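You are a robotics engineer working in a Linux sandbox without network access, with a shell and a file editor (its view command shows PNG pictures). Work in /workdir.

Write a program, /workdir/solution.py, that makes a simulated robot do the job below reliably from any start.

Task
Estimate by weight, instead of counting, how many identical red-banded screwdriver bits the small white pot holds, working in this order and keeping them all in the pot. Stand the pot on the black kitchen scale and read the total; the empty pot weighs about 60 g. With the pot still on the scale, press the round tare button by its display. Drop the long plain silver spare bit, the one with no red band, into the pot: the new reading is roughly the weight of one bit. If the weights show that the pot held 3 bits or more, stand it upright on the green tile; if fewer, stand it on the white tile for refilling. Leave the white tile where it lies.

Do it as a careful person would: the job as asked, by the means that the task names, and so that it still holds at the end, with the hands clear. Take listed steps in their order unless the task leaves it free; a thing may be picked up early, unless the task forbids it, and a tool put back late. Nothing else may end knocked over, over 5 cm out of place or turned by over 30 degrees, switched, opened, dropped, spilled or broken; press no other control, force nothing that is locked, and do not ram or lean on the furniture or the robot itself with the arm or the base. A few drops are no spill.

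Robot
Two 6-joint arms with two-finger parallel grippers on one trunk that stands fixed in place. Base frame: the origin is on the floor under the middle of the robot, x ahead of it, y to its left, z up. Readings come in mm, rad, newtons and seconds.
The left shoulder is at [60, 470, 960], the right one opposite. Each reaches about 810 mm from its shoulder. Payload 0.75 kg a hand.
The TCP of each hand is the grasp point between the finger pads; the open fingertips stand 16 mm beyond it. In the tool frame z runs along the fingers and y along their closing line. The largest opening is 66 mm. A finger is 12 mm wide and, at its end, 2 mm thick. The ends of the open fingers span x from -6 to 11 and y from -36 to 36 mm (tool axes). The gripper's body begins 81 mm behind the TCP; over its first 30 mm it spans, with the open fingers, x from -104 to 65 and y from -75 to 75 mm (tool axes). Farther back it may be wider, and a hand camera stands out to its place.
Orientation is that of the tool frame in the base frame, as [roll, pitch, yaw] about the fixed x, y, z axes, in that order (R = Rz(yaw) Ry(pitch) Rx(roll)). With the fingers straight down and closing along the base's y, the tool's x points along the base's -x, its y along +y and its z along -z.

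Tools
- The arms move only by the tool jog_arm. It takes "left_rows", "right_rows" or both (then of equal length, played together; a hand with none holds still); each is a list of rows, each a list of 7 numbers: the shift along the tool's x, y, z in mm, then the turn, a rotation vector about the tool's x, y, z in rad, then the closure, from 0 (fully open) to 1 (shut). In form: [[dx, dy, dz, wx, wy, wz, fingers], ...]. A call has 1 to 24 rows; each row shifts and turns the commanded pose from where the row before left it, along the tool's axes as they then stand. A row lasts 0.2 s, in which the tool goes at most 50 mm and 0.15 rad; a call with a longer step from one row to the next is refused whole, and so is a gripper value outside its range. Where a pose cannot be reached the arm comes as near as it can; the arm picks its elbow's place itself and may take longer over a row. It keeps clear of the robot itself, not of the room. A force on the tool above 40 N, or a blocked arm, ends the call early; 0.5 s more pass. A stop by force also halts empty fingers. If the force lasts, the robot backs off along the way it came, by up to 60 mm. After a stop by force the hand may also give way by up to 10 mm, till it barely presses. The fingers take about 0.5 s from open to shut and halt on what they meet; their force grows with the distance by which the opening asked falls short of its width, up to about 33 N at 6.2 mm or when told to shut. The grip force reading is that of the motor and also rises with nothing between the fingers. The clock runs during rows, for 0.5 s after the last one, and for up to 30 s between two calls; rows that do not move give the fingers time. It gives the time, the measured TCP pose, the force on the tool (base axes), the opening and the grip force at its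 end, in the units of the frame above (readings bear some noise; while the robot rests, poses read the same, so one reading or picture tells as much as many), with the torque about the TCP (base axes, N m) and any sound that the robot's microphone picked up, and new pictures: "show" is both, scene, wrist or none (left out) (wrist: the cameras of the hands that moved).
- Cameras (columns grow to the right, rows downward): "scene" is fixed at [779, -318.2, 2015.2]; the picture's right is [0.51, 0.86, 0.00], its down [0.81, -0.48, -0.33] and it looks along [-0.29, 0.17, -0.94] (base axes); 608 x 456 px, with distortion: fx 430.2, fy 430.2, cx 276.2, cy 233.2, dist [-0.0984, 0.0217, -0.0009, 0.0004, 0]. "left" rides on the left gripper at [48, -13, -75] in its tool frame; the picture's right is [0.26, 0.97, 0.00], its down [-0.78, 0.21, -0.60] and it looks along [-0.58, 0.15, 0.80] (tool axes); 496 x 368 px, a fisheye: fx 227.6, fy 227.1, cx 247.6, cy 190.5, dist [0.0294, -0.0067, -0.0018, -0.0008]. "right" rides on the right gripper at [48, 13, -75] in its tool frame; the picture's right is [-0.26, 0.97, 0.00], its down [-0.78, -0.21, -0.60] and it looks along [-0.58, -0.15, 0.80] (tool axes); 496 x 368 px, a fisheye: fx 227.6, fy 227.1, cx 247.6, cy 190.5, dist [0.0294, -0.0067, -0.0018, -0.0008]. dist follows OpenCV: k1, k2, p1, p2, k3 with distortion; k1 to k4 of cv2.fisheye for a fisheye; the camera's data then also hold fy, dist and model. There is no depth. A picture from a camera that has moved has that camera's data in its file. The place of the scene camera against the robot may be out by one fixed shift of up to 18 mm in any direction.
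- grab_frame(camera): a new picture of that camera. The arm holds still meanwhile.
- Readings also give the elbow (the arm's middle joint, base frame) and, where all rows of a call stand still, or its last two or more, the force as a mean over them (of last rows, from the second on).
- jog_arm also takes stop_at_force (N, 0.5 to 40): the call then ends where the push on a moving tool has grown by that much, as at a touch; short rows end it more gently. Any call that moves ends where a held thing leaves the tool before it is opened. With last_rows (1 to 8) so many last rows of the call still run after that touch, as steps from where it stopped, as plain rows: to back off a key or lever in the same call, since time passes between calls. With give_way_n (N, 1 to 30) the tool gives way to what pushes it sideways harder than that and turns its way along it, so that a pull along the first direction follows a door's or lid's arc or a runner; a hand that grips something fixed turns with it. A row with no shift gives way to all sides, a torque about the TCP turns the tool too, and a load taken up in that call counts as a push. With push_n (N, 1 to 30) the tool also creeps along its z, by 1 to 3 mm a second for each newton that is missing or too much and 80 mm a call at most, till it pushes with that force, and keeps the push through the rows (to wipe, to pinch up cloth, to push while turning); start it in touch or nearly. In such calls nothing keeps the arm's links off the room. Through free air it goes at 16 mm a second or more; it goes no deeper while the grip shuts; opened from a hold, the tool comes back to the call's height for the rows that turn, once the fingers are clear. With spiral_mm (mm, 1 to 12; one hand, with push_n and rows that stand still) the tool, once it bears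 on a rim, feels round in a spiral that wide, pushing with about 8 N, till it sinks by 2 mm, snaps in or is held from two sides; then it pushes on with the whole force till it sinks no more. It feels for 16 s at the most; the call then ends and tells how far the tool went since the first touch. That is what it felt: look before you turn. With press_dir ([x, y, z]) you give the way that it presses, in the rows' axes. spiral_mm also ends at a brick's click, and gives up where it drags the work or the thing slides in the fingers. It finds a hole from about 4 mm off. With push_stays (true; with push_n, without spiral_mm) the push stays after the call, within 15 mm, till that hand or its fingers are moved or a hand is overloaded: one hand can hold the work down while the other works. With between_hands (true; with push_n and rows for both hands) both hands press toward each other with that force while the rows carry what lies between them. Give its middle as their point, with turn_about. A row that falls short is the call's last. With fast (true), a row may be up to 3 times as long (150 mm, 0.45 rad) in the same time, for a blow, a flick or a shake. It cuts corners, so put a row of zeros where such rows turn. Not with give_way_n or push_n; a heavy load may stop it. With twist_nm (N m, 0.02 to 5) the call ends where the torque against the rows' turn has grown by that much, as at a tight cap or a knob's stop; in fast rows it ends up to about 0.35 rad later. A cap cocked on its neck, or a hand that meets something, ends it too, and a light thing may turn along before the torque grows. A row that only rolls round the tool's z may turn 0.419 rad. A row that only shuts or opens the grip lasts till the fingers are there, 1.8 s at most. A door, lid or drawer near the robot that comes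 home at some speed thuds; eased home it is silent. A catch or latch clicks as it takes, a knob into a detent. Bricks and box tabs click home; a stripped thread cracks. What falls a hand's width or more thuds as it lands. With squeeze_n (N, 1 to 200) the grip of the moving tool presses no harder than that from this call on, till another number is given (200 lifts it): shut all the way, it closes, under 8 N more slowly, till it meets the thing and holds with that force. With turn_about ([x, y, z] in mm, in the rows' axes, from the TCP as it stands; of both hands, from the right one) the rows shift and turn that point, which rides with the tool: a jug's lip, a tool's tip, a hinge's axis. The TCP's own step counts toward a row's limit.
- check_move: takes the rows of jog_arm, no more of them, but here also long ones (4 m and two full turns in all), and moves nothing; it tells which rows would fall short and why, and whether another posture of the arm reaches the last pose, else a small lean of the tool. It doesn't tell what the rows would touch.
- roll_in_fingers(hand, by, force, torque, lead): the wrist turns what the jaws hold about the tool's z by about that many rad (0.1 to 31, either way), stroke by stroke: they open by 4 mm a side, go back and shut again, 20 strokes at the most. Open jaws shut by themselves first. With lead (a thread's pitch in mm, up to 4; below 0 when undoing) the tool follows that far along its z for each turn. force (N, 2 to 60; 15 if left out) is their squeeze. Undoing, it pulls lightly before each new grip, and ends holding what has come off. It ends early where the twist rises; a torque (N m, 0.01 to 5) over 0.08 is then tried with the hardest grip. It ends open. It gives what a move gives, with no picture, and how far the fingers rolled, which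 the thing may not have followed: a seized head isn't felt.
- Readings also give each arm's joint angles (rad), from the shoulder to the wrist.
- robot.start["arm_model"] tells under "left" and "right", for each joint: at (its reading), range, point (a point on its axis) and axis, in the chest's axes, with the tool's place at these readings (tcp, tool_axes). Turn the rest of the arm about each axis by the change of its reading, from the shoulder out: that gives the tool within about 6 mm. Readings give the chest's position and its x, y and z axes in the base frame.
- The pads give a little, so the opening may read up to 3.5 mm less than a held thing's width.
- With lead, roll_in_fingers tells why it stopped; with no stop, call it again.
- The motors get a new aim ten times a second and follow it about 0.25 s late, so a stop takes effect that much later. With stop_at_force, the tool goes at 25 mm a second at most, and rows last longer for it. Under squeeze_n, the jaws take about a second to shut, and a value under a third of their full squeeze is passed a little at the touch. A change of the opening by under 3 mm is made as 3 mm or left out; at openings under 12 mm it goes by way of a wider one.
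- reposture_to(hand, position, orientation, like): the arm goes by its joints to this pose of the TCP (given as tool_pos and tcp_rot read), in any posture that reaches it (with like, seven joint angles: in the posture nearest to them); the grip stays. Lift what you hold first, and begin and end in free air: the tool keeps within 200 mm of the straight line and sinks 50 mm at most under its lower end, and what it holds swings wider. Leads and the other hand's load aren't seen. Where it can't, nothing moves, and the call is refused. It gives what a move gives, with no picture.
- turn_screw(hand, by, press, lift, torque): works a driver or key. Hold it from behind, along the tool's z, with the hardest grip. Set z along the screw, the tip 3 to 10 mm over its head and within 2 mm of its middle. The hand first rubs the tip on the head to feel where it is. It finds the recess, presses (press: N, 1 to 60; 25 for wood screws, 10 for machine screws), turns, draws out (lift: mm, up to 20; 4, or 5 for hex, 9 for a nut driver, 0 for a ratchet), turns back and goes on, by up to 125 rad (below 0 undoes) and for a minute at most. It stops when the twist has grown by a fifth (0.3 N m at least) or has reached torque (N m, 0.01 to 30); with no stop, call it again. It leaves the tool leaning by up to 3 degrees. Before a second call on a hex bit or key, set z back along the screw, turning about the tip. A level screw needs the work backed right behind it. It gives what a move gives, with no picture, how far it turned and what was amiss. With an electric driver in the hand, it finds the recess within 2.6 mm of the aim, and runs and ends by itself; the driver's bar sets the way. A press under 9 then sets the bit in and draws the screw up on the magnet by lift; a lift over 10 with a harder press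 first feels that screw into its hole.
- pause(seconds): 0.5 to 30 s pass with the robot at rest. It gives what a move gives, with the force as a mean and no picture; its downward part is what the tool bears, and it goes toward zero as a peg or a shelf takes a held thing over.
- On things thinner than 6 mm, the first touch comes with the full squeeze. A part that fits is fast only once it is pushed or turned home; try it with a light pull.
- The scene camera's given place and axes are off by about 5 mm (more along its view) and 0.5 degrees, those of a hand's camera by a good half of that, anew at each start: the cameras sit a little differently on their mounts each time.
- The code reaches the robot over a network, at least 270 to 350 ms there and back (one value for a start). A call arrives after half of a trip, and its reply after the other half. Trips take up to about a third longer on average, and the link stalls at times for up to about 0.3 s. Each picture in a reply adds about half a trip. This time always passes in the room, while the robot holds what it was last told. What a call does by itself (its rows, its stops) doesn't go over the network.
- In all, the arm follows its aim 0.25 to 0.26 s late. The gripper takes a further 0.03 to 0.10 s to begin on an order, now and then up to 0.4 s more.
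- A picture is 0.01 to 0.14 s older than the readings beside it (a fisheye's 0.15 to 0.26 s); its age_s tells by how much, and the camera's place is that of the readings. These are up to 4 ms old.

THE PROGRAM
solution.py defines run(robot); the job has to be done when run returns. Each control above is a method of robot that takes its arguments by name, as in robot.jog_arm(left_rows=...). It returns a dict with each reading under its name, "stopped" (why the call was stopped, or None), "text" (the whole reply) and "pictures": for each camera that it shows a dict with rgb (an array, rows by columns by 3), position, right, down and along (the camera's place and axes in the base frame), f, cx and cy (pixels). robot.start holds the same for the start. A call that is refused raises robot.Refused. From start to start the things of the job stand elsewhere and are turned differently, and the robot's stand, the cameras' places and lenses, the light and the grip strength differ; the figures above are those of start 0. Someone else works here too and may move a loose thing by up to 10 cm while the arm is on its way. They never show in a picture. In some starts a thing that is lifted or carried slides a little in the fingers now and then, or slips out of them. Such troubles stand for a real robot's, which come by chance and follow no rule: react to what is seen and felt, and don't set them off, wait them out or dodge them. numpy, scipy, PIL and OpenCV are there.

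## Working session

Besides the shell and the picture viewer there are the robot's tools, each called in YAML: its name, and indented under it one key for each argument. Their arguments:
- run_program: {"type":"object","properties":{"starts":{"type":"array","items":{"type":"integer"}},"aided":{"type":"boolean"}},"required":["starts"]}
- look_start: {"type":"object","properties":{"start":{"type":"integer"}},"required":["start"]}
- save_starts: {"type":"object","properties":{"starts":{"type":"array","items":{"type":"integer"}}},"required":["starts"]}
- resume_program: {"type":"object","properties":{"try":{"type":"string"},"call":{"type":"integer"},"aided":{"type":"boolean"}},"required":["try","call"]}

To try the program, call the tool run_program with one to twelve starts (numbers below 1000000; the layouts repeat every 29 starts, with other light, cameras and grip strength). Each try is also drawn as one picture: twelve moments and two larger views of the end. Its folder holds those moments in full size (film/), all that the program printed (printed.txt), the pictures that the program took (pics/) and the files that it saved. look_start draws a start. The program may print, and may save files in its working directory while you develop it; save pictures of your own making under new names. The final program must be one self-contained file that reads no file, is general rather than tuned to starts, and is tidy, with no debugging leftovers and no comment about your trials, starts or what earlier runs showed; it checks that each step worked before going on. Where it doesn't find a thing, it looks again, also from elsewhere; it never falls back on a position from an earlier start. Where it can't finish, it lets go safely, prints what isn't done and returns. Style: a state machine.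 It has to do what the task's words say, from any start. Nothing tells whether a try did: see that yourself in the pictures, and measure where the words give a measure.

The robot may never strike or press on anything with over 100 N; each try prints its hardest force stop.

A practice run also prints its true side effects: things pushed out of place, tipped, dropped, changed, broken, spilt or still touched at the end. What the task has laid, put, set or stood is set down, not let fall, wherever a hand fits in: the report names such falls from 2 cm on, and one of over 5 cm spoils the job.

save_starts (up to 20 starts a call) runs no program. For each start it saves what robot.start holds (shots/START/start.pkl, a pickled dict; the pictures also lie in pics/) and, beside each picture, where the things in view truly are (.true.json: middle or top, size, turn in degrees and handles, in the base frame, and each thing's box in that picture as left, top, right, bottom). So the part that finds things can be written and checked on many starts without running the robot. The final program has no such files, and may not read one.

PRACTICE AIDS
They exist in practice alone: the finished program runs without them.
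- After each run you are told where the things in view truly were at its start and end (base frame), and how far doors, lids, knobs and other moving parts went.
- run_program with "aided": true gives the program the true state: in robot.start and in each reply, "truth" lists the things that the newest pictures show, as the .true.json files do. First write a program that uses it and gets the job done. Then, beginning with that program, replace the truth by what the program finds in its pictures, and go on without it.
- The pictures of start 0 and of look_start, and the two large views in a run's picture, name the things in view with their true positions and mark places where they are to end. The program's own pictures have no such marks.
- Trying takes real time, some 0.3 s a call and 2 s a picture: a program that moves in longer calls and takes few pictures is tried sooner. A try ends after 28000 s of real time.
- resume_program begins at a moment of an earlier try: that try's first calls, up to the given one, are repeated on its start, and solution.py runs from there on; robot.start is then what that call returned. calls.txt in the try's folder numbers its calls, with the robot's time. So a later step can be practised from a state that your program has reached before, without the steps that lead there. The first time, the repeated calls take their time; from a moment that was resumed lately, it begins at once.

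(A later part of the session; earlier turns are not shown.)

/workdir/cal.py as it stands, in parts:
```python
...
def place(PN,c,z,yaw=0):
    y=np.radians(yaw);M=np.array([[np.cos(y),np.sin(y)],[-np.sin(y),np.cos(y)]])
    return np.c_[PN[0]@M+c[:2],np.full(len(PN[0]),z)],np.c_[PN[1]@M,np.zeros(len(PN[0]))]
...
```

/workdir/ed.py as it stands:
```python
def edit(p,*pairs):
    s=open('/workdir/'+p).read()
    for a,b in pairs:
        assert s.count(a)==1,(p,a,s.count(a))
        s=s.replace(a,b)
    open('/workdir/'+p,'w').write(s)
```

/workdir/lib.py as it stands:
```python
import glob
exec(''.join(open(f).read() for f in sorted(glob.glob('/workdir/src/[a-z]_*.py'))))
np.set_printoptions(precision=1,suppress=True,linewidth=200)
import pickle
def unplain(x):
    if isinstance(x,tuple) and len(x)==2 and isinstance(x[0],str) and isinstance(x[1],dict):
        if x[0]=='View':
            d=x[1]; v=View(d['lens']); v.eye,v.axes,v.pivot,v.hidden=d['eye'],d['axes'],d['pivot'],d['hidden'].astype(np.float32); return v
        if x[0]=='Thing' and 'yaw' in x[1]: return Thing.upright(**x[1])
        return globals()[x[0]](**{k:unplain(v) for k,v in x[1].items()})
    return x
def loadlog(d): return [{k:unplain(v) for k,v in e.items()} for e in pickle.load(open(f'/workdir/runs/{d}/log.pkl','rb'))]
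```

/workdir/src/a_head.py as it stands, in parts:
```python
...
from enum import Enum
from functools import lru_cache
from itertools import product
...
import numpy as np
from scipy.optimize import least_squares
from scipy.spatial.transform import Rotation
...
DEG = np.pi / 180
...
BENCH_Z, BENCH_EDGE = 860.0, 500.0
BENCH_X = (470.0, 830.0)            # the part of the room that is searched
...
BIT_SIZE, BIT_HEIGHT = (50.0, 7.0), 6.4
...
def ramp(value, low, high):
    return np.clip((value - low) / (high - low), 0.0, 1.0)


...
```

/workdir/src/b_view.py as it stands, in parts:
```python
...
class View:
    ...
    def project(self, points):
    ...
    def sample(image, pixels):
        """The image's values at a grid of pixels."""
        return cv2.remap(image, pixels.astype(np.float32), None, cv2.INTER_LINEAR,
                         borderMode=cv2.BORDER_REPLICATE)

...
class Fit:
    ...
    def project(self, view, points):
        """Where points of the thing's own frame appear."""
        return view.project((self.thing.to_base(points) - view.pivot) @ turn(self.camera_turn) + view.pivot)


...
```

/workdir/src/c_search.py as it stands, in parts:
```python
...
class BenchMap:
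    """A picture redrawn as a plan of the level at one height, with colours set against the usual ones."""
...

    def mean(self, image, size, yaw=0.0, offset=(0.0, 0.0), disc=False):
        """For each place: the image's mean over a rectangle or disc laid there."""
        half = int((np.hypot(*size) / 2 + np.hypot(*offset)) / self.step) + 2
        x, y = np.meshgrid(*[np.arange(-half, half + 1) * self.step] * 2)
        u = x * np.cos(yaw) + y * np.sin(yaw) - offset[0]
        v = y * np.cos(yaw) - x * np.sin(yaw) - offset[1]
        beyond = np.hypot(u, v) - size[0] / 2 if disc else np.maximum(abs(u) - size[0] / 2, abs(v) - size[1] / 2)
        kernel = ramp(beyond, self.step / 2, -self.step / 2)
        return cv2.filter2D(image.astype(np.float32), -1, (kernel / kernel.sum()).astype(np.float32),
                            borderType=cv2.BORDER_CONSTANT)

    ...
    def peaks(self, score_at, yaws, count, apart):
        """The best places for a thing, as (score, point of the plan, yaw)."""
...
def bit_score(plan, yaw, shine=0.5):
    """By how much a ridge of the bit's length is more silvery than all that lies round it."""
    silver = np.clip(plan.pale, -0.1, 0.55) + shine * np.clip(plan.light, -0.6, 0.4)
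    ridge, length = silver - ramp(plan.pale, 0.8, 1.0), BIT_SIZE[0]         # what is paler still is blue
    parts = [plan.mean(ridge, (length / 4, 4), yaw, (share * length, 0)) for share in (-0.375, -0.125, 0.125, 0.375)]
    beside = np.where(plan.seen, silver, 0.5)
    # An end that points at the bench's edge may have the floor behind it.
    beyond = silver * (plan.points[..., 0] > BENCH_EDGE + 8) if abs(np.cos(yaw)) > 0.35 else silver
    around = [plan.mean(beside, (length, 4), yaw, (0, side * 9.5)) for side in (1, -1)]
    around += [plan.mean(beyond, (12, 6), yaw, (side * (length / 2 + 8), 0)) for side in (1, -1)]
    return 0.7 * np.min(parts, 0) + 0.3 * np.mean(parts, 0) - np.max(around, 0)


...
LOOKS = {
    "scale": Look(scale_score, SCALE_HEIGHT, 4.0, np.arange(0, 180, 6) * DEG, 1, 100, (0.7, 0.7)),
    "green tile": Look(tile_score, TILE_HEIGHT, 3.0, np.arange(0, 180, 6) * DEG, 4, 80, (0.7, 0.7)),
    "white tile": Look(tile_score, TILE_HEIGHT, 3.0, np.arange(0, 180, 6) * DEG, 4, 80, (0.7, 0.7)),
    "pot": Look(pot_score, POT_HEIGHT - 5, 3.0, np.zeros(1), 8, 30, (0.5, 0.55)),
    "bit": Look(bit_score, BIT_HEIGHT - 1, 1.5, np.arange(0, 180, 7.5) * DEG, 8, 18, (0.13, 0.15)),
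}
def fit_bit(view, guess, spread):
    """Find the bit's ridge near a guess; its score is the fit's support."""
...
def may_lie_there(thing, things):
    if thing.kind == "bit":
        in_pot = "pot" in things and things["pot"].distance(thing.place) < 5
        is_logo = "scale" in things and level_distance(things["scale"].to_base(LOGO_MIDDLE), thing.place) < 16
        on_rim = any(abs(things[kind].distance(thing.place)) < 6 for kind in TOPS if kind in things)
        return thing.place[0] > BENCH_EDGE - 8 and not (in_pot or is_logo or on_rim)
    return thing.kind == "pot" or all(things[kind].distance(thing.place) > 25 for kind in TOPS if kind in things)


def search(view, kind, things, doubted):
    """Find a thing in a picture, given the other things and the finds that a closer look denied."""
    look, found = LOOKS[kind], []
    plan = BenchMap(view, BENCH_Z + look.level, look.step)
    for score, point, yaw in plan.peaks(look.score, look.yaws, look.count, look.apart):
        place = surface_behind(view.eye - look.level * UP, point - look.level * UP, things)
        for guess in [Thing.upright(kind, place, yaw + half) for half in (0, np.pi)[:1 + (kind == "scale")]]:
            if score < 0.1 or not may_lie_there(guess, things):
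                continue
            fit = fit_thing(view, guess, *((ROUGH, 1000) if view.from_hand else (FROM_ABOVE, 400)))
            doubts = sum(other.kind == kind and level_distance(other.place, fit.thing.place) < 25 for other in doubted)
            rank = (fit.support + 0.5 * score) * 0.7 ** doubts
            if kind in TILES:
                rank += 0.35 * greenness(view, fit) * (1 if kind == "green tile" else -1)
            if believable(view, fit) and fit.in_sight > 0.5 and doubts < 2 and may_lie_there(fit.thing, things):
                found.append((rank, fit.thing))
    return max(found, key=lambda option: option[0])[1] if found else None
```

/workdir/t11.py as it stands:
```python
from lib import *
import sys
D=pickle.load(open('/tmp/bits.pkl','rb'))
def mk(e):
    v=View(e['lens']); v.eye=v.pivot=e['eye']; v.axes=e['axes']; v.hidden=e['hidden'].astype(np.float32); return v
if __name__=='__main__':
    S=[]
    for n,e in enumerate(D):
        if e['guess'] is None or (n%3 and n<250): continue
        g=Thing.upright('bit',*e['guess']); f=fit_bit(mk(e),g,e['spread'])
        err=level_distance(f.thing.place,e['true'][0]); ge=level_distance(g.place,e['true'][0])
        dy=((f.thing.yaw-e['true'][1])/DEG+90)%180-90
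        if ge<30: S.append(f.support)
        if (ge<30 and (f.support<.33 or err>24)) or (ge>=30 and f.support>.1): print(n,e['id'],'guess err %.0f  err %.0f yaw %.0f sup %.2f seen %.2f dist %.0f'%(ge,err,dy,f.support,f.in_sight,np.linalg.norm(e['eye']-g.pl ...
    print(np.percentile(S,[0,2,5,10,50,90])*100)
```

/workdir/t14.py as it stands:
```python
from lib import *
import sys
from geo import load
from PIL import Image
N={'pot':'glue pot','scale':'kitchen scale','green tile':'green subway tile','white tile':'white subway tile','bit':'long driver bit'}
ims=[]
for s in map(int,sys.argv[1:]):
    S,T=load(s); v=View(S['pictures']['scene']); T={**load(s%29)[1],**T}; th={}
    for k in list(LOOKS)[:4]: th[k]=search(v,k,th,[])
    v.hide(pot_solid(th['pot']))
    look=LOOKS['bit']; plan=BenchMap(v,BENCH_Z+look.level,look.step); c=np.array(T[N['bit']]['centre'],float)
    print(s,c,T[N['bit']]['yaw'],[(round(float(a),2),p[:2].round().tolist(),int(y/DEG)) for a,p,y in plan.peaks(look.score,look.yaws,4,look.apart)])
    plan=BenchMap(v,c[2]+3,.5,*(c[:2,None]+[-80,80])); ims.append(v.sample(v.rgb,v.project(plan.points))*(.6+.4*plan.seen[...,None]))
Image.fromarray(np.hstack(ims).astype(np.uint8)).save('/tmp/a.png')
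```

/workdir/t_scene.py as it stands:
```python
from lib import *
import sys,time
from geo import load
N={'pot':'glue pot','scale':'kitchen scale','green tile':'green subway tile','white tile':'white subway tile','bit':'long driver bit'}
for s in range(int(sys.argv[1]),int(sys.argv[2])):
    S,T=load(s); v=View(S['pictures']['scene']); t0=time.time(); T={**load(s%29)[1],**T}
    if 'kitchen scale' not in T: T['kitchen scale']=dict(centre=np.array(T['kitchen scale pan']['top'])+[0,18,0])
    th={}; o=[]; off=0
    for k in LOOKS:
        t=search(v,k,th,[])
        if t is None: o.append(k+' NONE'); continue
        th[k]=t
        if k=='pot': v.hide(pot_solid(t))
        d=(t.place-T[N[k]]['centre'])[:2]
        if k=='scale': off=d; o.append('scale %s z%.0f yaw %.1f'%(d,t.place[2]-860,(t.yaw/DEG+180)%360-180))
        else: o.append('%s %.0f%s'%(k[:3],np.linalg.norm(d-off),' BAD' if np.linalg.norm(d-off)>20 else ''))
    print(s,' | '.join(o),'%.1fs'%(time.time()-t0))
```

run_program:
  starts: [18,19,20,21,25,26,27,28,30,37]
  aided: true

```text
start 18: the program ran to its end; ended at 514 s after 184 calls; force stops 0; side effects: none; picture: runs/025_start18/film.png
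truly, at the start (base frame, mm): glue pot middle [695.0, -235.0, 885.0], turned 65.0 degrees; kitchen scale pan top [620.0, -67.0, 878.0], turned 180.0 degrees; kitchen scale tare button middle [565.0, 37.0, 879.0], slid to -0.0 (shut 0.0, open 2.0); long driver bit middle [507.0, -321.0, 863.0], turned -78.0 degrees; green subway tile middle [629.0, 195.0, 864.0], turned 120.0 degrees; white subway tile middle [657.0, -491.0, 864.0], turned 95.0 degrees; driver bit middle [683.0, -235.0, 873.0], turned 65.0 degrees; driver bit middle [693.0, -239.0, 873.0], turned 65.0 degrees; kitchen scale middle [620.0, -49.0, 869.0], turned 180.0 degrees; driver bit middle [703.0, -244.0, 873.0], turned 65.0 degrees
truly, at the end (base frame, mm): glue pot middle [609.0, -75.0, 903.0], turned 76.0 degrees; kitchen scale pan top [620.0, -67.0, 878.0], turned 180.0 degrees; kitchen scale tare button middle [565.0, 37.0, 879.0], slid to -0.0 (shut 0.0, open 2.0); long driver bit middle [507.0, -321.0, 863.0], turned -78.0 degrees; green subway tile middle [629.0, 195.0, 864.0], turned 120.0 degrees; white subway tile middle [657.0, -491.0, 864.0], turned 95.0 degrees; patched panel middle [620.0, 430.0, 869.0], turned -90.0 degrees
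truly, parts that move: kitchen scale tare button slides from 0 (shut) to 2 (open) mm: -0 at the start, -0 to 2 on the way, -0 at the end; trim bench middle drawer slides from 0 (shut) to 360 (open) mm: 0 at the start, 0 to 0 on the way, 0 at the end; trim bench right drawer slides from 0 (shut) to 360 (open) mm: 0 at the start, 0 to 0 on the way, 0 at the end; trim bench left drawer slides from 0 (shut) to 360 (open) mm: 0 at the start, 0 to 0 on the way, 0 at the end
[46] Setback while trying to stand the pot on the scale: the pot is sliding out of the fingers.
[116] The pot with its bits weighs 126 g.
[165] Setback while trying to drop the spare bit into the pot: the bit is not where it was expected.
[192] Setback while trying to drop the spare bit into the pot: the bit is not where it was expected.
[264] Setback while trying to drop the spare bit into the pot: the bit is not where it was expected.
[325] Setback while trying to drop the spare bit into the pot: the bit is not where it was expected.
[372] Setback while trying to drop the spare bit into the pot: the bit is not where it was expected.
[441] Setback while trying to drop the spare bit into the pot: the bit is not where it was expected.
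[506] Setback while trying to drop the spare bit into the pot: the bit is not where it was expected.
[514] Not done: drop the spare bit into the pot; read the weight of one bit; stand the pot on its tile.

start 19: the program ran to its end; ended at 222 s after 109 calls; force stops 0; side effects: none; picture: runs/025_start19/film.png
truly, at the start (base frame, mm): glue pot middle [580.0, -207.0, 885.0], turned 149.0 degrees; kitchen scale pan top [620.0, -48.0, 878.0], turned 180.0 degrees; kitchen scale tare button middle [565.0, 56.0, 879.0], slid to -0.0 (shut 0.0, open 2.0); long driver bit middle [556.0, -362.0, 863.0], turned 151.0 degrees; green subway tile middle [665.0, 163.0, 864.0], turned -16.0 degrees; white subway tile middle [607.0, -559.0, 864.0], turned 148.0 degrees; driver bit middle [578.0, -219.0, 873.0], turned 149.0 degrees; driver bit middle [584.0, -209.0, 873.0], turned 149.0 degrees; driver bit middle [590.0, -200.0, 873.0], turned 149.0 degrees; kitchen scale middle [620.0, -30.0, 869.0], turned 180.0 degrees
truly, at the end (base frame, mm): glue pot middle [665.0, 162.0, 893.0], turned 161.0 degrees; kitchen scale pan top [620.0, -48.0, 878.0], turned 180.0 degrees; kitchen scale tare button middle [565.0, 56.0, 879.0], slid to -0.0 (shut 0.0, open 2.0); long driver bit middle [659.0, 180.0, 881.0], turned -163.0 degrees; green subway tile middle [665.0, 163.0, 864.0], turned -16.0 degrees; white subway tile middle [607.0, -559.0, 864.0], turned 148.0 degrees; patched panel middle [620.0, 480.0, 869.0], turned -90.0 degrees
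truly, parts that move: kitchen scale tare button slides from 0 (shut) to 2 (open) mm: -0 at the start, -0 to 2 on the way, -0 at the end; trim bench middle drawer slides from 0 (shut) to 360 (open) mm: 0 at the start, 0 to 0 on the way, 0 at the end; trim bench right drawer slides from 0 (shut) to 360 (open) mm: 0 at the start, 0 to 0 on the way, 0 at the end; trim bench left drawer slides from 0 (shut) to 360 (open) mm: 0 at the start, 0 to 0 on the way, 0 at the end
[75] The pot with its bits weighs 126 g.
[176] One bit weighs 11 g, so the pot held about 6 bits.
[215] The pot stands on the green tile.
[222] Done.

start 20: the program ran to its end; ended at 272 s after 144 calls; force stops 0; side effects: none; picture: runs/025_start20/film.png
truly, at the start (base frame, mm): glue pot middle [635.0, -289.0, 885.0], turned -147.0 degrees; kitchen scale pan top [620.0, -80.0, 878.0], turned 180.0 degrees; kitchen scale tare button middle [565.0, 24.0, 879.0], slid to -0.0 (shut 0.0, open 2.0); long driver bit middle [536.0, -330.0, 863.0], turned 69.0 degrees; green subway tile middle [539.0, 170.0, 864.0], turned -84.0 degrees; white subway tile middle [627.0, -443.0, 864.0], turned -157.0 degrees; kitchen scale middle [620.0, -62.0, 869.0], turned 180.0 degrees
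truly, at the end (base frame, mm): glue pot middle [535.0, 171.0, 893.0], turned -113.0 degrees; kitchen scale pan top [620.0, -80.0, 878.0], turned 180.0 degrees; kitchen scale tare button middle [565.0, 24.0, 879.0], slid to -0.0 (shut 0.0, open 2.0); long driver bit middle [526.0, 170.0, 875.0], turned 67.0 degrees; green subway tile middle [539.0, 170.0, 864.0], turned -84.0 degrees; white subway tile middle [627.0, -443.0, 864.0], turned -157.0 degrees; patched panel middle [620.0, 430.0, 869.0], turned -90.0 degrees
truly, parts that move: kitchen scale tare button slides from 0 (shut) to 2 (open) mm: -0 at the start, -0 to 2 on the way, -0 at the end; trim bench middle drawer slides from 0 (shut) to 360 (open) mm: 0 at the start, 0 to 0 on the way, 0 at the end; trim bench right drawer slides from 0 (shut) to 360 (open) mm: 0 at the start, 0 to 0 on the way, 0 at the end; trim bench left drawer slides from 0 (shut) to 360 (open) mm: 0 at the start, 0 to 0 on the way, 0 at the end
[79] The pot with its bits weighs 126 g.
[180] One bit weighs 11 g, so the pot held about 6 bits.
[265] The pot stands on the green tile.
[272] Done.

start 21: the program ran to its end; ended at 255 s after 138 calls; force stops 0; side effects: none; picture: runs/025_start21/film.png
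truly, at the start (base frame, mm): glue pot middle [605.0, -217.0, 885.0], turned -177.0 degrees; kitchen scale pan top [620.0, -47.0, 878.0], turned -180.0 degrees; kitchen scale tare button middle [565.0, 57.0, 879.0], slid to -0.0 (shut 0.0, open 2.0); long driver bit middle [575.0, -331.0, 863.0], turned -115.0 degrees; green subway tile middle [658.0, 184.0, 864.0], turned 176.0 degrees; white subway tile middle [614.0, -469.0, 864.0], turned -7.0 degrees; kitchen scale middle [620.0, -29.0, 869.0], turned -180.0 degrees
truly, at the end (base frame, mm): glue pot middle [658.0, 184.0, 893.0], turned -143.0 degrees; kitchen scale pan top [620.0, -47.0, 878.0], turned 180.0 degrees; kitchen scale tare button middle [565.0, 57.0, 879.0], slid to -0.0 (shut 0.0, open 2.0); long driver bit middle [652.0, 187.0, 881.0], turned -124.0 degrees; green subway tile middle [658.0, 184.0, 864.0], turned 176.0 degrees; white subway tile middle [614.0, -469.0, 864.0], turned -7.0 degrees; patched panel middle [620.0, 630.0, 869.0], turned -90.0 degrees
truly, parts that move: kitchen scale tare button slides from 0 (shut) to 2 (open) mm: -0 at the start, -0 to 2 on the way, -0 at the end; trim bench middle drawer slides from 0 (shut) to 360 (open) mm: 0 at the start, 0 to 0 on the way, 0 at the end; trim bench right drawer slides from 0 (shut) to 360 (open) mm: 0 at the start, 0 to 0 on the way, 0 at the end
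[74] The pot with its bits weighs 126 g.
[165] One bit weighs 11 g, so the pot held about 6 bits.
[248] The pot stands on the green tile.
[255] Done.

start 25: the program ran to its end; ended at 284 s after 148 calls; force stops 0; side effects: none; picture: runs/025_start25/film.png
truly, at the start (base frame, mm): glue pot middle [658.0, -293.0, 885.0], turned -123.0 degrees; kitchen scale pan top [620.0, -74.0, 878.0], turned 180.0 degrees; kitchen scale tare button middle [565.0, 30.0, 879.0], slid to -0.0 (shut 0.0, open 2.0); long driver bit middle [540.0, -340.0, 863.0], turned -78.0 degrees; green subway tile middle [602.0, 209.0, 864.0], turned -174.0 degrees; white subway tile middle [611.0, -599.0, 864.0], turned -111.0 degrees; kitchen scale middle [620.0, -56.0, 869.0], turned 180.0 degrees
truly, at the end (base frame, mm): glue pot middle [605.0, 207.0, 893.0], turned -87.0 degrees; kitchen scale pan top [620.0, -74.0, 878.0], turned 180.0 degrees; kitchen scale tare button middle [565.0, 30.0, 879.0], slid to -0.0 (shut 0.0, open 2.0); long driver bit middle [619.0, 205.0, 875.0], turned -102.0 degrees; green subway tile middle [602.0, 209.0, 864.0], turned -174.0 degrees; white subway tile middle [611.0, -599.0, 864.0], turned -111.0 degrees; patched panel middle [620.0, 430.0, 869.0], turned -90.0 degrees
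truly, parts that move: kitchen scale tare button slides from 0 (shut) to 2 (open) mm: -0 at the start, -0 to 2 on the way, -0 at the end; trim bench middle drawer slides from 0 (shut) to 360 (open) mm: 0 at the start, 0 to 0 on the way, 0 at the end; trim bench right drawer slides from 0 (shut) to 360 (open) mm: 0 at the start, 0 to 0 on the way, 0 at the end; trim bench left drawer slides from 0 (shut) to 360 (open) mm: 0 at the start, 0 to 0 on the way, 0 at the end
[77] The pot with its bits weighs 126 g.
[186] One bit weighs 11 g, so the pot held about 6 bits.
[277] The pot stands on the green tile.
[283] Done.

start 26: the program ran to its end; ended at 256 s after 137 calls; force stops 0; side effects: none; picture: runs/025_start26/film.png
truly, at the start (base frame, mm): glue pot middle [725.0, -239.0, 885.0], turned 76.0 degrees; kitchen scale pan top [620.0, -81.0, 878.0], turned 180.0 degrees; kitchen scale tare button middle [565.0, 23.0, 879.0], slid to -0.0 (shut 0.0, open 2.0); long driver bit middle [593.0, -293.0, 863.0], turned -134.0 degrees; green subway tile middle [685.0, 153.0, 864.0], turned -1.0 degrees; white subway tile middle [562.0, -403.0, 864.0], turned -178.0 degrees; kitchen scale middle [620.0, -63.0, 869.0], turned 180.0 degrees
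truly, at the end (base frame, mm): glue pot middle [686.0, 153.0, 893.0], turned 122.0 degrees; kitchen scale pan top [620.0, -81.0, 878.0], turned 180.0 degrees; kitchen scale tare button middle [565.0, 23.0, 879.0], slid to -0.0 (shut 0.0, open 2.0); long driver bit middle [676.0, 150.0, 887.0], turned -111.0 degrees; green subway tile middle [685.0, 153.0, 864.0], turned -1.0 degrees; white subway tile middle [562.0, -403.0, 864.0], turned -178.0 degrees; patched panel middle [620.0, 430.0, 869.0], turned -90.0 degrees
truly, parts that move: kitchen scale tare button slides from 0 (shut) to 2 (open) mm: -0 at the start, -0 to 2 on the way, -0 at the end; trim bench middle drawer slides from 0 (shut) to 360 (open) mm: 0 at the start, 0 to 0 on the way, 0 at the end; trim bench right drawer slides from 0 (shut) to 360 (open) mm: 0 at the start, 0 to 0 on the way, 0 at the end; trim bench left drawer slides from 0 (shut) to 360 (open) mm: 0 at the start, 0 to 0 on the way, 0 at the end
[71] The pot with its bits weighs 126 g.
[163] One bit weighs 11 g, so the pot held about 6 bits.
[248] The pot stands on the green tile.
[255] Done.

start 27: the program ran to its end; ended at 232 s after 128 calls; force stops 0; side effects: none; picture: runs/025_start27/film.png
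truly, at the start (base frame, mm): glue pot middle [646.0, -300.0, 885.0], turned -76.0 degrees; kitchen scale pan top [620.0, -146.0, 878.0], turned 180.0 degrees; kitchen scale tare button middle [565.0, -42.0, 879.0], slid to -0.0 (shut 0.0, open 2.0); long driver bit middle [521.0, -320.0, 863.0], turned -24.0 degrees; green subway tile middle [536.0, 248.0, 864.0], turned 95.0 degrees; white subway tile middle [596.0, -530.0, 864.0], turned -30.0 degrees; driver bit middle [634.0, -298.0, 873.0], turned -76.0 degrees; kitchen scale middle [620.0, -128.0, 869.0], turned 180.0 degrees; driver bit middle [645.0, -296.0, 873.0], turned -76.0 degrees; driver bit middle [656.0, -293.0, 873.0], turned -76.0 degrees
truly, at the end (base frame, mm): glue pot middle [536.0, 246.0, 893.0], turned -35.0 degrees; kitchen scale pan top [620.0, -146.0, 878.0], turned 180.0 degrees; kitchen scale tare button middle [565.0, -42.0, 879.0], slid to -0.0 (shut 0.0, open 2.0); long driver bit middle [521.0, 241.0, 881.0], turned 106.0 degrees; green subway tile middle [536.0, 248.0, 864.0], turned 95.0 degrees; white subway tile middle [596.0, -530.0, 864.0], turned -30.0 degrees; patched panel middle [620.0, 530.0, 869.0], turned -90.0 degrees; driver bit middle [539.0, 257.0, 875.0], turned -35.0 degrees; driver bit middle [527.0, 247.0, 875.0], turned -35.0 degrees; driver bit middle [534.0, 252.0, 875.0], turned -35.0 degrees; driver bit middle [544.0, 250.0, 881.0], turned -47.0 degrees; driver bit middle [526.0, 239.0, 875.0], turned -34.0 degrees
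truly, parts that move: kitchen scale tare button slides from 0 (shut) to 2 (open) mm: -0 at the start, -0 to 2 on the way, -0 at the end; trim bench middle drawer slides from 0 (shut) to 360 (open) mm: 0 at the start, 0 to 0 on the way, 0 at the end; trim bench right drawer slides from 0 (shut) to 360 (open) mm: 0 at the start, 0 to 0 on the way, 0 at the end; trim bench left drawer slides from 0 (shut) to 360 (open) mm: 0 at the start, 0 to 0 on the way, 0 at the end
[61] The pot with its bits weighs 126 g.
[137] One bit weighs 11 g, so the pot held about 6 bits.
[226] The pot stands on the green tile.
[232] Done.

start 28: the program ran to its end; ended at 259 s after 137 calls; force stops 0; side effects: none; picture: runs/025_start28/film.png
truly, at the start (base frame, mm): glue pot middle [694.0, -270.0, 885.0], turned -29.0 degrees; kitchen scale pan top [620.0, -74.0, 878.0], turned -180.0 degrees; kitchen scale tare button middle [565.0, 30.0, 879.0], slid to -0.0 (shut 0.0, open 2.0); long driver bit middle [574.0, -315.0, 863.0], turned -86.0 degrees; green subway tile middle [621.0, 153.0, 864.0], turned 21.0 degrees; white subway tile middle [613.0, -421.0, 864.0], turned 9.0 degrees; kitchen scale middle [620.0, -56.0, 869.0], turned -180.0 degrees; driver bit middle [685.0, -277.0, 873.0], turned -29.0 degrees; driver bit middle [690.0, -268.0, 873.0], turned -29.0 degrees; driver bit middle [695.0, -258.0, 873.0], turned -29.0 degrees
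truly, at the end (base frame, mm): glue pot middle [628.0, 151.0, 893.0], turned 6.0 degrees; kitchen scale pan top [620.0, -74.0, 878.0], turned 180.0 degrees; kitchen scale tare button middle [565.0, 30.0, 879.0], slid to -0.0 (shut 0.0, open 2.0); long driver bit middle [629.0, 156.0, 887.0], turned -89.0 degrees; green subway tile middle [621.0, 153.0, 864.0], turned 21.0 degrees; white subway tile middle [613.0, -421.0, 864.0], turned 9.0 degrees; patched panel middle [620.0, 430.0, 869.0], turned -90.0 degrees
truly, parts that move: kitchen scale tare button slides from 0 (shut) to 2 (open) mm: -0 at the start, -0 to 2 on the way, -0 at the end; trim bench middle drawer slides from 0 (shut) to 360 (open) mm: 0 at the start, 0 to 0 on the way, 0 at the end; trim bench right drawer slides from 0 (shut) to 360 (open) mm: 0 at the start, 0 to 0 on the way, 0 at the end; trim bench left drawer slides from 0 (shut) to 360 (open) mm: 0 at the start, 0 to 0 on the way, 0 at the end
[74] The pot with its bits weighs 126 g.
[170] One bit weighs 11 g, so the pot held about 6 bits.
[252] The pot stands on the green tile.
[259] Done.

start 30: the program ran to its end; ended at 286 s after 145 calls; force stops 0; side effects: none; picture: runs/025_start30/film.png
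truly, at the start (base frame, mm): glue pot middle [607.0, -244.0, 885.0], turned 74.0 degrees; kitchen scale pan top [620.0, -54.0, 878.0], turned 180.0 degrees; kitchen scale tare button middle [565.0, 50.0, 879.0], slid to -0.0 (shut 0.0, open 2.0); long driver bit middle [547.0, -345.0, 863.0], turned -147.0 degrees; green subway tile middle [638.0, 149.0, 864.0], turned -164.0 degrees; white subway tile middle [630.0, -460.0, 864.0], turned -8.0 degrees; kitchen scale middle [620.0, -36.0, 869.0], turned 180.0 degrees
truly, at the end (base frame, mm): glue pot middle [640.0, 146.0, 893.0], turned 107.0 degrees; kitchen scale pan top [620.0, -54.0, 878.0], turned 180.0 degrees; kitchen scale tare button middle [565.0, 50.0, 879.0], slid to -0.0 (shut 0.0, open 2.0); long driver bit middle [633.0, 145.0, 887.0], turned -133.0 degrees; green subway tile middle [638.0, 149.0, 864.0], turned -164.0 degrees; white subway tile middle [630.0, -460.0, 864.0], turned -8.0 degrees; patched panel middle [620.0, 630.0, 869.0], turned -90.0 degrees
truly, parts that move: kitchen scale tare button slides from 0 (shut) to 2 (open) mm: -0 at the start, -0 to 2 on the way, -0 at the end; trim bench middle drawer slides from 0 (shut) to 360 (open) mm: 0 at the start, 0 to 0 on the way, 0 at the end; trim bench right drawer slides from 0 (shut) to 360 (open) mm: 0 at the start, 0 to 0 on the way, 0 at the end
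[79] The pot with its bits weighs 126 g.
[175] One bit weighs 11 g, so the pot held about 6 bits.
[186] Setback while trying to stand the pot on its tile: the green tile is not where it was expected.
[278] The pot stands on the green tile.
[285] Done.

start 37: the program ran to its end; ended at 295 s after 149 calls; force stops 0; side effects: none; picture: runs/025_start37/film.png
truly, at the start (base frame, mm): glue pot middle [568.0, -218.0, 885.0], turned 166.0 degrees; kitchen scale pan top [620.0, -60.0, 878.0], turned 180.0 degrees; kitchen scale tare button middle [565.0, 44.0, 879.0], slid to -0.0 (shut 0.0, open 2.0); green subway tile middle [563.0, 342.0, 864.0], turned -23.0 degrees; white subway tile middle [578.0, -403.0, 864.0], turned -15.0 degrees; kitchen scale middle [620.0, -42.0, 869.0], turned 180.0 degrees
truly, at the end (base frame, mm): glue pot middle [568.0, 344.0, 893.0], turned -142.0 degrees; kitchen scale pan top [620.0, -60.0, 878.0], turned 180.0 degrees; kitchen scale tare button middle [565.0, 44.0, 879.0], slid to -0.0 (shut 0.0, open 2.0); long driver bit middle [569.0, 348.0, 887.0], turned -109.0 degrees; green subway tile middle [563.0, 342.0, 864.0], turned -23.0 degrees; white subway tile middle [578.0, -403.0, 864.0], turned -15.0 degrees; driver bit middle [567.0, 353.0, 881.0], turned -146.0 degrees; patched panel middle [620.0, 580.0, 869.0], turned -90.0 degrees; driver bit middle [574.0, 344.0, 881.0], turned -148.0 degrees; driver bit middle [579.0, 333.0, 881.0], turned -151.0 degrees
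truly, parts that move: kitchen scale tare button slides from 0 (shut) to 2 (open) mm: -0 at the start, -0 to 2 on the way, -0 at the end; trim bench middle drawer slides from 0 (shut) to 360 (open) mm: 0 at the start, 0 to 0 on the way, 0 at the end; trim bench right drawer slides from 0 (shut) to 360 (open) mm: 0 at the start, 0 to 0 on the way, 0 at the end; trim bench left drawer slides from 0 (shut) to 360 (open) mm: 0 at the start, 0 to 0 on the way, 0 at the end
[72] The pot with its bits weighs 126 g.
[113] Setback while trying to drop the spare bit into the pot: the bit is not where it was expected.
[197] One bit weighs 11 g, so the pot held about 6 bits.
[289] The pot stands on the green tile.
[295] Done.
```

```bash
cd /workdir && grep -E "FIT.* bit|SEARCH.* bit|Setback" runs/025_start18/detail.txt | cut -c1-200; python - <<'EOF'
from lib import *
L=loadlog('025_start18')
print([(i,e['tag']) for i,e in enumerate(L) if e['kind']=='bit'])
EOF
```

```text
  SEARCH 1 scene bit [ 507.5 -313.   860. ] [ 507. -321.  859.]
[46] Setback while trying to stand the pot on the scale: the pot is sliding out of the fingers.
  FIT 24 grip_bit bit sup 0.52 0.96 step [-3.   0.8  0. ] cam [0. 0. 0.] true [-2.3  1.1  1. ] tilt 1
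  FIT 25 grip_bit bit sup 0.20 0.94 step [ 2.2 -2.2  0. ] cam [0. 0. 0.] true [-0.  -1.2  1. ] tilt 1
  FIT 26 grip_bit bit sup 0.05 0.94 step [-0.5  0.2  0. ] cam [0. 0. 0.] true [-0.5 -0.9  1. ] tilt 1
[165] Setback while trying to drop the spare bit into the pot: the bit is not where it was expected.
  SEARCH 27 scene bit [ 507.5 -320.5  860. ] [ 507. -321.  859.]
  FIT 28 grip_bit bit sup 0.56 0.95 step [-1.5  1.5  0. ] cam [0. 0. 0.] true [-1.  2.  1.] tilt 1
  FIT 29 grip_bit bit sup 0.18 0.94 step [ 0.8 -3.8  0. ] cam [0. 0. 0.] true [-0.2 -1.8  1. ] tilt 1
  FIT 30 grip_bit bit sup 0.13 0.94 step [-0.5  1.8  0. ] cam [0. 0. 0.] true [-0.8  0.   1. ] tilt 1
[192] Setback while trying to drop the spare bit into the pot: the bit is not where it was expected.
  SEARCH 31 scene bit None [ 507. -321.  859.]
  SEARCH 32 hand bit None [ 507. -321.  859.]
  SEARCH 33 hand bit None [ 507. -321.  859.]
  SEARCH 34 hand bit None [ 507. -321.  859.]
  SEARCH 35 hand bit None [ 507. -321.  859.]
  SEARCH 36 hand bit None [ 507. -321.  859.]
  SEARCH 37 hand bit [498.5  37.2 860. ] [ 507. -321.  859.]
  FIT 38 grip_bit bit sup 0.08 0.95 step [-26.2   1.5   0. ] cam [0. 0. 0.] true [-34.8 359.8   1. ] tilt 1
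[264] Setback while trying to drop the spare bit into the pot: the bit is not where it was expected.
  SEARCH 39 scene bit None [ 507. -321.  859.]
  SEARCH 40 hand bit None [ 507. -321.  859.]
  SEARCH 41 hand bit None [ 507. -321.  859.]
  SEARCH 42 hand bit None [ 507. -321.  859.]
  SEARCH 43 hand bit [ 677.9 -148.6  878. ] [ 507. -321.  859.]
  FIT 44 grip_bit bit sup 0.27 0.95 step [-6.  -1.5  0. ] cam [0. 0. 0.] true [164.9 170.9  19. ] tilt 1
  FIT 47 grip_bit bit sup 0.07 0.91 step [-26.2  -6.8   0. ] cam [0. 0. 0.] true [138.7 164.2  19. ] tilt 1
[325] Setback while trying to drop the spare bit into the pot: the bit is not where it was expected.
  SEARCH 48 scene bit None [ 507. -321.  859.]
  SEARCH 49 hand bit None [ 507. -321.  859.]
  SEARCH 50 hand bit None [ 507. -321.  859.]
  SEARCH 51 hand bit None [ 507. -321.  859.]
  SEARCH 52 hand bit [ 498.5 -103.   860. ] [ 507. -321.  859.]
  FIT 53 grip_bit bit sup 0.03 0.94 step [  6.  -24.8   0. ] cam [0. 0. 0.] true [ -2.5 193.2   1. ] tilt 1
[372] Setback while trying to drop the spare bit into the pot: the bit is not where it was expected.
  SEARCH 54 scene bit None [ 507. -321.  859.]
  SEARCH 55 hand bit None [ 507. -321.  859.]
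  SEARCH 56 hand bit None [ 507. -321.  859.]
  SEARCH 57 hand bit None [ 507. -321.  859.]
  SEARCH 58 hand bit None [ 507. -321.  859.]
  SEARCH 59 hand bit [ 673.6 -423.3  868. ] [ 507. -321.  859.]
  FIT 60 grip_bit bit sup 0.00 0.94 step [ -1.5 -15.    0. ] cam [0. 0. 0.] true [ 165.1 -117.3    9. ] tilt 1
[441] Setback while trying to drop the spare bit into the pot: the bit is not where it was expected.
  SEARCH 61 scene bit None [ 507. -321.  859.]
  SEARCH 62 hand bit None [ 507. -321.  859.]
  SEARCH 63 hand bit None [ 507. -321.  859.]
  SEARCH 64 hand bit None [ 507. -321.  859.]
  SEARCH 65 hand bit None [ 507. -321.  859.]
  SEARCH 66 hand bit None [ 507. -321.  859.]
  SEARCH 67 hand bit [492.5  21.5 860. ] [ 507. -321.  859.]
  FIT 68 grip_bit bit sup 0.04 0.97 step [-15.8  13.5   0. ] cam [0. 0. 0.] true [-30.2 356.    1. ] tilt 1
[506] Setback while trying to drop the spare bit into the pot: the bit is not where it was expected.
[(1, 'search'), (24, 'grip_bit'), (25, 'grip_bit'), (26, 'grip_bit'), (27, 'search'), (28, 'grip_bit'), (29, 'grip_bit'), (30, 'grip_bit'), (31, 'search'), (32, 'search'), (33, 'search'), (34, 'search'), (35, 'search'), (36, 'search'), (37, 'search'), (38, 'grip_bit'), (39, 'search'), (40, 'search'), (41, 'search'), (42, 'search'), (43, 'search'), (44, 'grip_bit'), (47, 'grip_bit'), (48, 'search'), (49, 'search'), (50, 'search'), (51, 'search'), (52, 'search'), (53, 'grip_bit'), (54, 'search'), (55, 'search'), (56, 'search'), (57, 'search'), (58, 'search'), (59, 'search'), (60, 'grip_bit'), (61, 'search'), (62, 'search'), (63, 'search'), (64, 'search'), (65, 'search'), (66, 'search'), (67, 'search'), (68, 'grip_bit')]
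```

```bash
cd /workdir && cat > t15.py <<'EOF'
from lib import *
import sys
from PIL import Image,ImageDraw
L=loadlog(sys.argv[1]); ims=[]
for n in map(int,sys.argv[2:]):
    e=L[n]; v=e['view']; c=e['guess'].place if 'guess' in e else (e['found'].place if e.get('found') else e['true'].place)
    plan=BenchMap(v,c[2]+5.4,.5,*(c[:2,None]+[-55,55]))
    rgb=v.sample(v.rgb,v.project(plan.points))*(.6+.4*plan.seen[...,None])
    g=lambda a:np.repeat(np.clip(a,0,255)[...,None],3,2)
    im=Image.fromarray(np.vstack([rgb,g(100+plan.pale*200),g(128+plan.light*150)]).astype(np.uint8)); ImageDraw.Draw(im).text((3,3),str(n),fill=(255,255,0))
    ims.append(np.array(im))
Image.fromarray(np.hstack(ims)).save('/tmp/a.png')
EOF
python t15.py 025_start18 24 25 26 30 32 37 52 59
```

```text
(no output)
```

View /tmp/a.png

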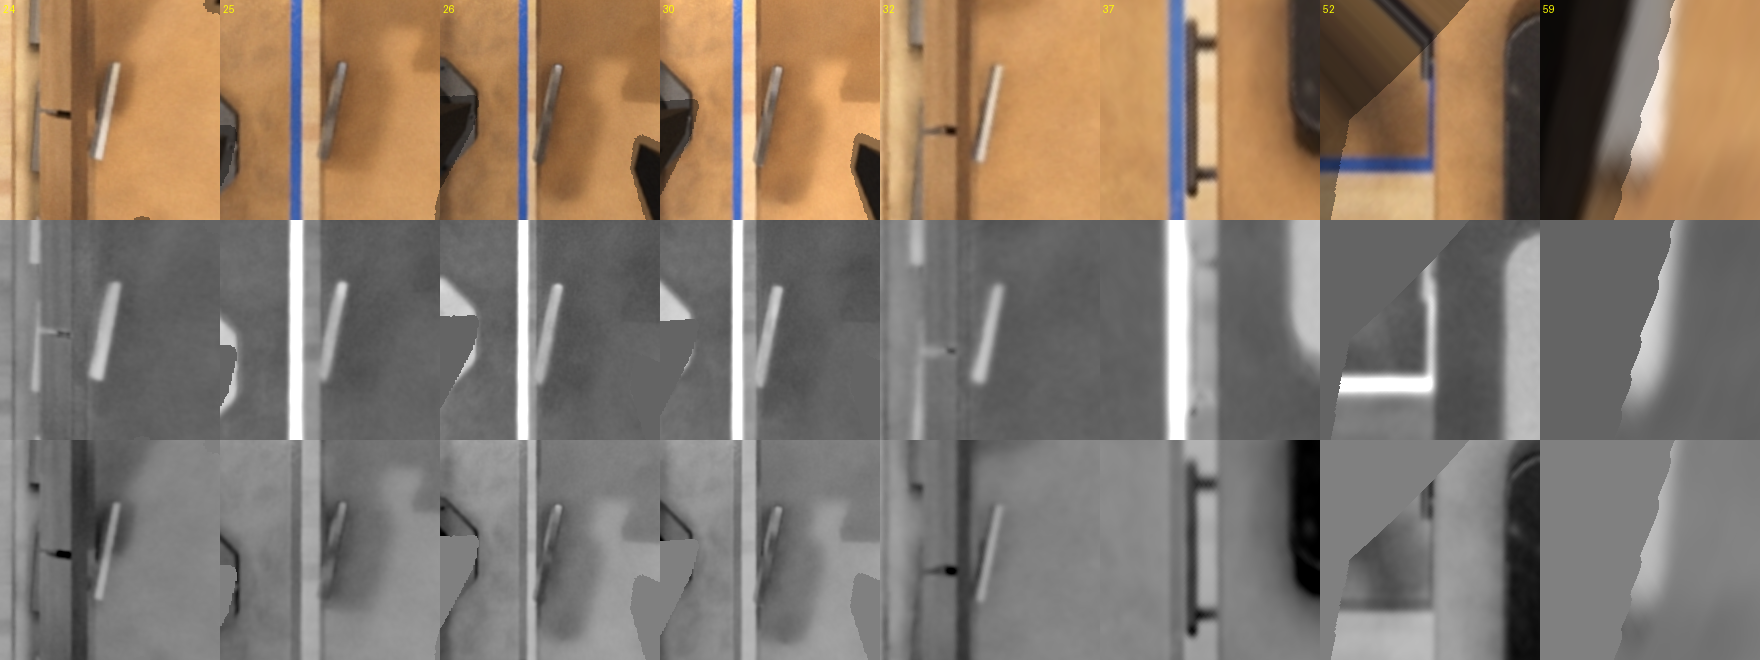

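```bash
cd /workdir && python - <<'EOF'
from ed import edit
edit('src/c_search.py',
('''    ridge, length = silver - ramp(plan.pale, 0.8, 1.0), BIT_SIZE[0]         # what is paler still is blue
    parts = [plan.mean(ridge, (length / 4, 4), yaw, (share * length, 0)) for share in (-0.375, -0.125, 0.125, 0.375)]
''','''    blue = cv2.dilate(ramp(plan.pale, 0.8, 1.0), np.ones((3, 3)))
    silver, length = silver * (1 - blue), BIT_SIZE[0]
    parts = [plan.mean(silver, (length / 4, 4), yaw, (share * length, 0)) for share in (-0.375, -0.125, 0.125, 0.375)]
'''))
EOF
cat > t16.py <<'EOF'
from lib import *
import sys
L=loadlog(sys.argv[1])
for n in map(int,sys.argv[2:]):
    e=L[n]
    if 'guess' in e:
        f=fit_bit(e['view'],e['guess'],e['spread']); print(n,'%.2f'%f.support,f.thing.place-e['true'].place,'yaw %.0f'%(((f.thing.yaw-e['true'].yaw)/DEG+90)%180-90))
    else:
        look=LOOKS['bit']; plan=BenchMap(e['view'],BENCH_Z+look.level,look.step)
        print(n,'search',e['true'].place,[(round(float(a),2),p[:2].round().tolist()) for a,p,y in plan.peaks(look.score,look.yaws,3,look.apart)])
EOF
python t16.py 025_start18 24 25 26 28 29 30 32 37 43 52 59 67; python t16.py 024_start18 3 4 5 6 7 8 9 10 11 12
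```

```text
24 0.52 [-2.3  1.1  1. ] yaw 2
25 0.23 [-12.8 -19.2   1. ] yaw -2
26 0.24 [-2.8  3.6  1. ] yaw 6
28 0.56 [-1.  2.  1.] yaw -0
29 0.24 [-13.8 -17.5   1. ] yaw -0
30 0.21 [-3.   1.5  1. ] yaw 10
32 search [ 507. -321.  859.] [(0.4, [506.0, -319.0]), (0.28, [479.0, -636.0]), (0.27, [479.0, -618.0])]
37 search [ 507. -321.  859.] [(0.28, [492.0, -32.0]), (0.28, [492.0, -106.0]), (0.26, [497.0, 38.0])]
43 search [ 507. -321.  859.] [(0.38, [628.0, -132.0]), (0.16, [695.0, -142.0]), (0.1, [617.0, 56.0])]
52 search [ 507. -321.  859.] [(0.35, [626.0, -128.0]), (0.21, [498.0, -103.0]), (0.08, [492.0, -66.0])]
59 search [ 507. -321.  859.] [(0.18, [480.0, -74.0]), (0.17, [480.0, -198.0]), (0.17, [479.0, -55.0])]
67 search [ 507. -321.  859.] [(0.23, [476.0, 6.0]), (0.21, [492.0, 22.0]), (0.18, [824.0, 594.0])]
3 0.53 [-1.5  1.9  1. ] yaw 2
4 0.20 [-12.  -22.1   1. ] yaw -0
5 0.53 [-0.3 -0.4  1. ] yaw -0
6 0.26 [-13.8  22.9   1. ] yaw -4
7 0.29 [-1.  -0.4  1. ] yaw -0
8 0.32 [-1.3  0.1  1. ] yaw -0
9 0.28 [-1.  -1.4  1. ] yaw 6
10 0.24 [-14.8  33.4   1. ] yaw -2
11 0.32 [-0.5 -0.6  1. ] yaw 0
12 0.48 [-1.3  0.4  1. ] yaw -0
```

```bash
cd /workdir && cp src/c_search.py /tmp/c_search_old.py && python - <<'EOF'
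from ed import edit
edit('src/a_head.py',('from scipy.optimize import','from scipy.ndimage import median_filter\nfrom scipy.optimize import'))
edit('src/c_search.py',
('''    blue = cv2.dilate(ramp(plan.pale, 0.8, 1.0), np.ones((3, 3)))
    silver, length = silver * (1 - blue), BIT_SIZE[0]
    parts = [plan.mean(silver, (length / 4, 4), yaw, (share * length, 0)) for share in (-0.375, -0.125, 0.125, 0.375)]
    beside = np.where(plan.seen, silver, 0.5)
    # An end that points at the bench's edge may have the floor behind it.
    beyond = silver * (plan.points[..., 0] > BENCH_EDGE + 8) if abs(np.cos(yaw)) > 0.35 else silver
    around = [plan.mean(beside, (length, 4), yaw, (0, side * 9.5)) for side in (1, -1)]
    around += [plan.mean(beyond, (12, 6), yaw, (side * (length / 2 + 8), 0)) for side in (1, -1)]
''','''    ridge, beside, length = silver - plan.blue, np.where(plan.seen, silver, 0.5), BIT_SIZE[0]
    parts = [plan.mean(ridge, (length / 4, 4), yaw, (share * length, 0)) for share in (-0.375, -0.125, 0.125, 0.375)]
    around = [plan.mean(beside, (length, 4), yaw, (0, side * 9.5)) for side in (1, -1)]
    around += [plan.mean(silver, (12, 6), yaw, (side * (length / 2 + 8), 0)) for side in (1, -1)]
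'''),
('''    silver = np.clip(plan.pale, -0.1, 0.55) + shine * np.clip(plan.light, -0.6, 0.4)
''','''    silver = plan.silver[0] + shine * plan.silver[1]
'''),
('''    def mean(self, image, size''','''    @cached_property
    def blue(self):
        return ramp(self.pale, 0.8, 1.0)

    @cached_property
    def silver(self):
        """Paleness and lightness without the stripes that run along the bench's edge and beyond it."""
        features = np.array([self.pale.clip(-0.1, 0.55), self.light.clip(-0.6, 0.4)])
        edge = features[..., :np.sum(self.points[0, :, 0] < BENCH_EDGE + 18)]
        edge -= median_filter(edge, (1, int(130 / self.step), 1))
        return features * self.seen

    def mean(self, image, size'''))
edit('src/a_head.py',('from functools import lru_cache','from functools import cached_property, lru_cache'))
EOF
time python t16.py 025_start18 24 25 26 28 29 30 32 37 43 52 59 67; python t16.py 024_start18 3 4 5 6 7 8 9 10 11 12; python t14.py 17 33 37 18
```

```text
24 0.50 [-0.8  0.3  1. ] yaw -2
25 0.34 [-0.8 -1.9  1. ] yaw -0
26 0.34 [-1.3 -1.7  1. ] yaw -2
28 0.54 [-1.  2.  1.] yaw -0
29 0.32 [-1.8 -1.   1. ] yaw -2
30 0.36 [-1.5 -1.5  1. ] yaw -2
32 search [ 507. -321.  859.] [(0.38, [506.0, -319.0]), (0.13, [472.0, -379.0]), (0.08, [634.0, -434.0])]
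37 search [ 507. -321.  859.] [(0.23, [822.0, 490.0]), (0.21, [822.0, 512.0]), (0.21, [822.0, 530.0])]
43 search [ 507. -321.  859.] [(0.38, [628.0, -132.0]), (0.16, [695.0, -142.0]), (0.1, [617.0, 56.0])]
52 search [ 507. -321.  859.] [(0.35, [626.0, -128.0]), (0.1, [502.0, -96.0]), (0.05, [560.0, 58.0])]
59 search [ 507. -321.  859.] [(0.16, [599.0, -4.0]), (0.16, [683.0, -450.0]), (0.11, [638.0, 24.0])]
67 search [ 507. -321.  859.] [(0.18, [824.0, 594.0]), (0.17, [827.0, 496.0]), (0.15, [826.0, 551.0])]
3 0.51 [-0.8  1.1  1. ] yaw -2
4 0.36 [-1.5 -0.4  1. ] yaw -2
5 0.57 [-1.   1.1  1. ] yaw 2
6 0.39 [-1.   0.4  1. ] yaw -0
7 0.42 [-1.  -0.4  1. ] yaw -0
8 0.41 [-2.   2.4  1. ] yaw -0
9 0.34 [-0.3 -1.4  1. ] yaw 0
10 0.34 [-1.3 -1.1  1. ] yaw -2
11 0.37 [-1.3 -0.6  1. ] yaw 2
12 0.47 [-2.   1.9  1. ] yaw -0
17 [ 523. -419.  863.] 137.0 [(0.35, [522.0, -415.0], 135), (0.2, [824.0, -28.0], 75), (0.19, [824.0, -58.0], 75), (0.19, [824.0, -97.0], 75)]
33 [ 562. -340.  863.] -17.0 [(0.27, [623.0, -145.0], 0), (0.26, [562.0, -337.0], 165), (0.23, [824.0, -26.0], 105), (0.21, [824.0, -54.0], 75)]
37 [ 512. -308.  863.] 121.0 [(0.24, [638.0, -146.0], 0), (0.18, [526.0, -320.0], 119), (0.15, [502.0, 350.0], 75), (0.11, [646.0, 35.0], 150)]
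18 [ 507. -321.  863.] -78.0 [(0.42, [506.0, -313.0], 105), (0.31, [624.0, -127.0], 0), (0.22, [826.0, -18.0], 82), (0.16, [498.0, -204.0], 90)]
real	0m19.640s
user	0m19.113s
sys	0m0.732s
```

```bash
cd /workdir && python - <<'EOF'
from ed import edit
edit('src/c_search.py',
('''    ridge, beside, length = silver - plan.blue, np.where(plan.seen, silver, 0.5), BIT_SIZE[0]
''','''    ridge, length = silver - ramp(plan.pale, 0.8, 1.0), BIT_SIZE[0]         # what is paler still is blue
    beside, beyond = np.where(plan.seen, silver, 0.5), np.where(plan.seen, silver, 0.15)
'''),
('plan.mean(silver, (12, 6)','plan.mean(beyond, (12, 6)'),
('''    @cached_property
    def blue(self):
        return ramp(self.pale, 0.8, 1.0)

''',''),
('(0.13, 0.15)','(0.13, 0.2)'),
('return thing.place[0] > BENCH_EDGE - 8 and','return BENCH_EDGE - 8 < thing.place[0] < BENCH_X[1] - 25 and'),
('''            rank = (fit.support + 0.5 * score) * 0.7 ** doubts
''','''            rank = (fit.support + 0.5 * score) * 0.7 ** doubts
            ruled_out = doubts > 1 and fit.support * 0.8 ** doubts < look.enough[view.from_hand]
'''),
('fit.in_sight > 0.5 and doubts < 2 and may_lie_there','fit.in_sight > 0.5 and not ruled_out and may_lie_there'))
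EOF
(python t11.py > /tmp/o1 &) ; python t_scene.py 0 40 | grep -E "BAD|NONE"; cat /tmp/o1
```

```text
30 scale [-13.4   2.6] z0 yaw 0.2 | gre 611 BAD | whi 610 BAD | pot 2 | bit 2 5.1s
259 ('024_start14', 16) guess err 10  err 27 yaw -14 sup 0.06 seen 0.71 dist 130 [ 561. -265.  858.] [ 534.9 -260.6  860. ]
302 ('024_start20', 17) guess err 8  err 3 yaw 2 sup 0.32 seen 0.67 dist 132 [ 588. -328.  858.] [ 588.2 -331.2  860. ]
308 ('024_start20', 23) guess err 194  err 186 yaw -52 sup 0.23 seen 1.00 dist 168 [ 588. -328.  858.] [ 662.8 -157.7  878. ]
309 ('024_start20', 24) guess err 186  err 185 yaw -50 sup 0.21 seen 1.00 dist 167 [ 588. -328.  858.] [ 659.8 -157.7  878. ]
316 ('024_start20', 31) guess err 194  err 188 yaw -50 sup 0.22 seen 1.00 dist 168 [ 588. -328.  858.] [ 666.6 -157.1  878. ]
332 ('024_start20', 48) guess err 194  err 186 yaw -54 sup 0.24 seen 1.00 dist 168 [ 588. -328.  858.] [ 665.8 -158.7  878. ]
339 ('024_start20', 55) guess err 195  err 185 yaw -52 sup 0.23 seen 1.00 dist 168 [ 588. -328.  858.] [ 663.5 -158.6  878. ]
355 ('024_start20', 71) guess err 195  err 185 yaw -54 sup 0.24 seen 1.00 dist 168 [ 588. -328.  858.] [ 662.8 -158.5  878. ]
[ 5.6 35.2 36.5 38.  45.8 57.6]
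```

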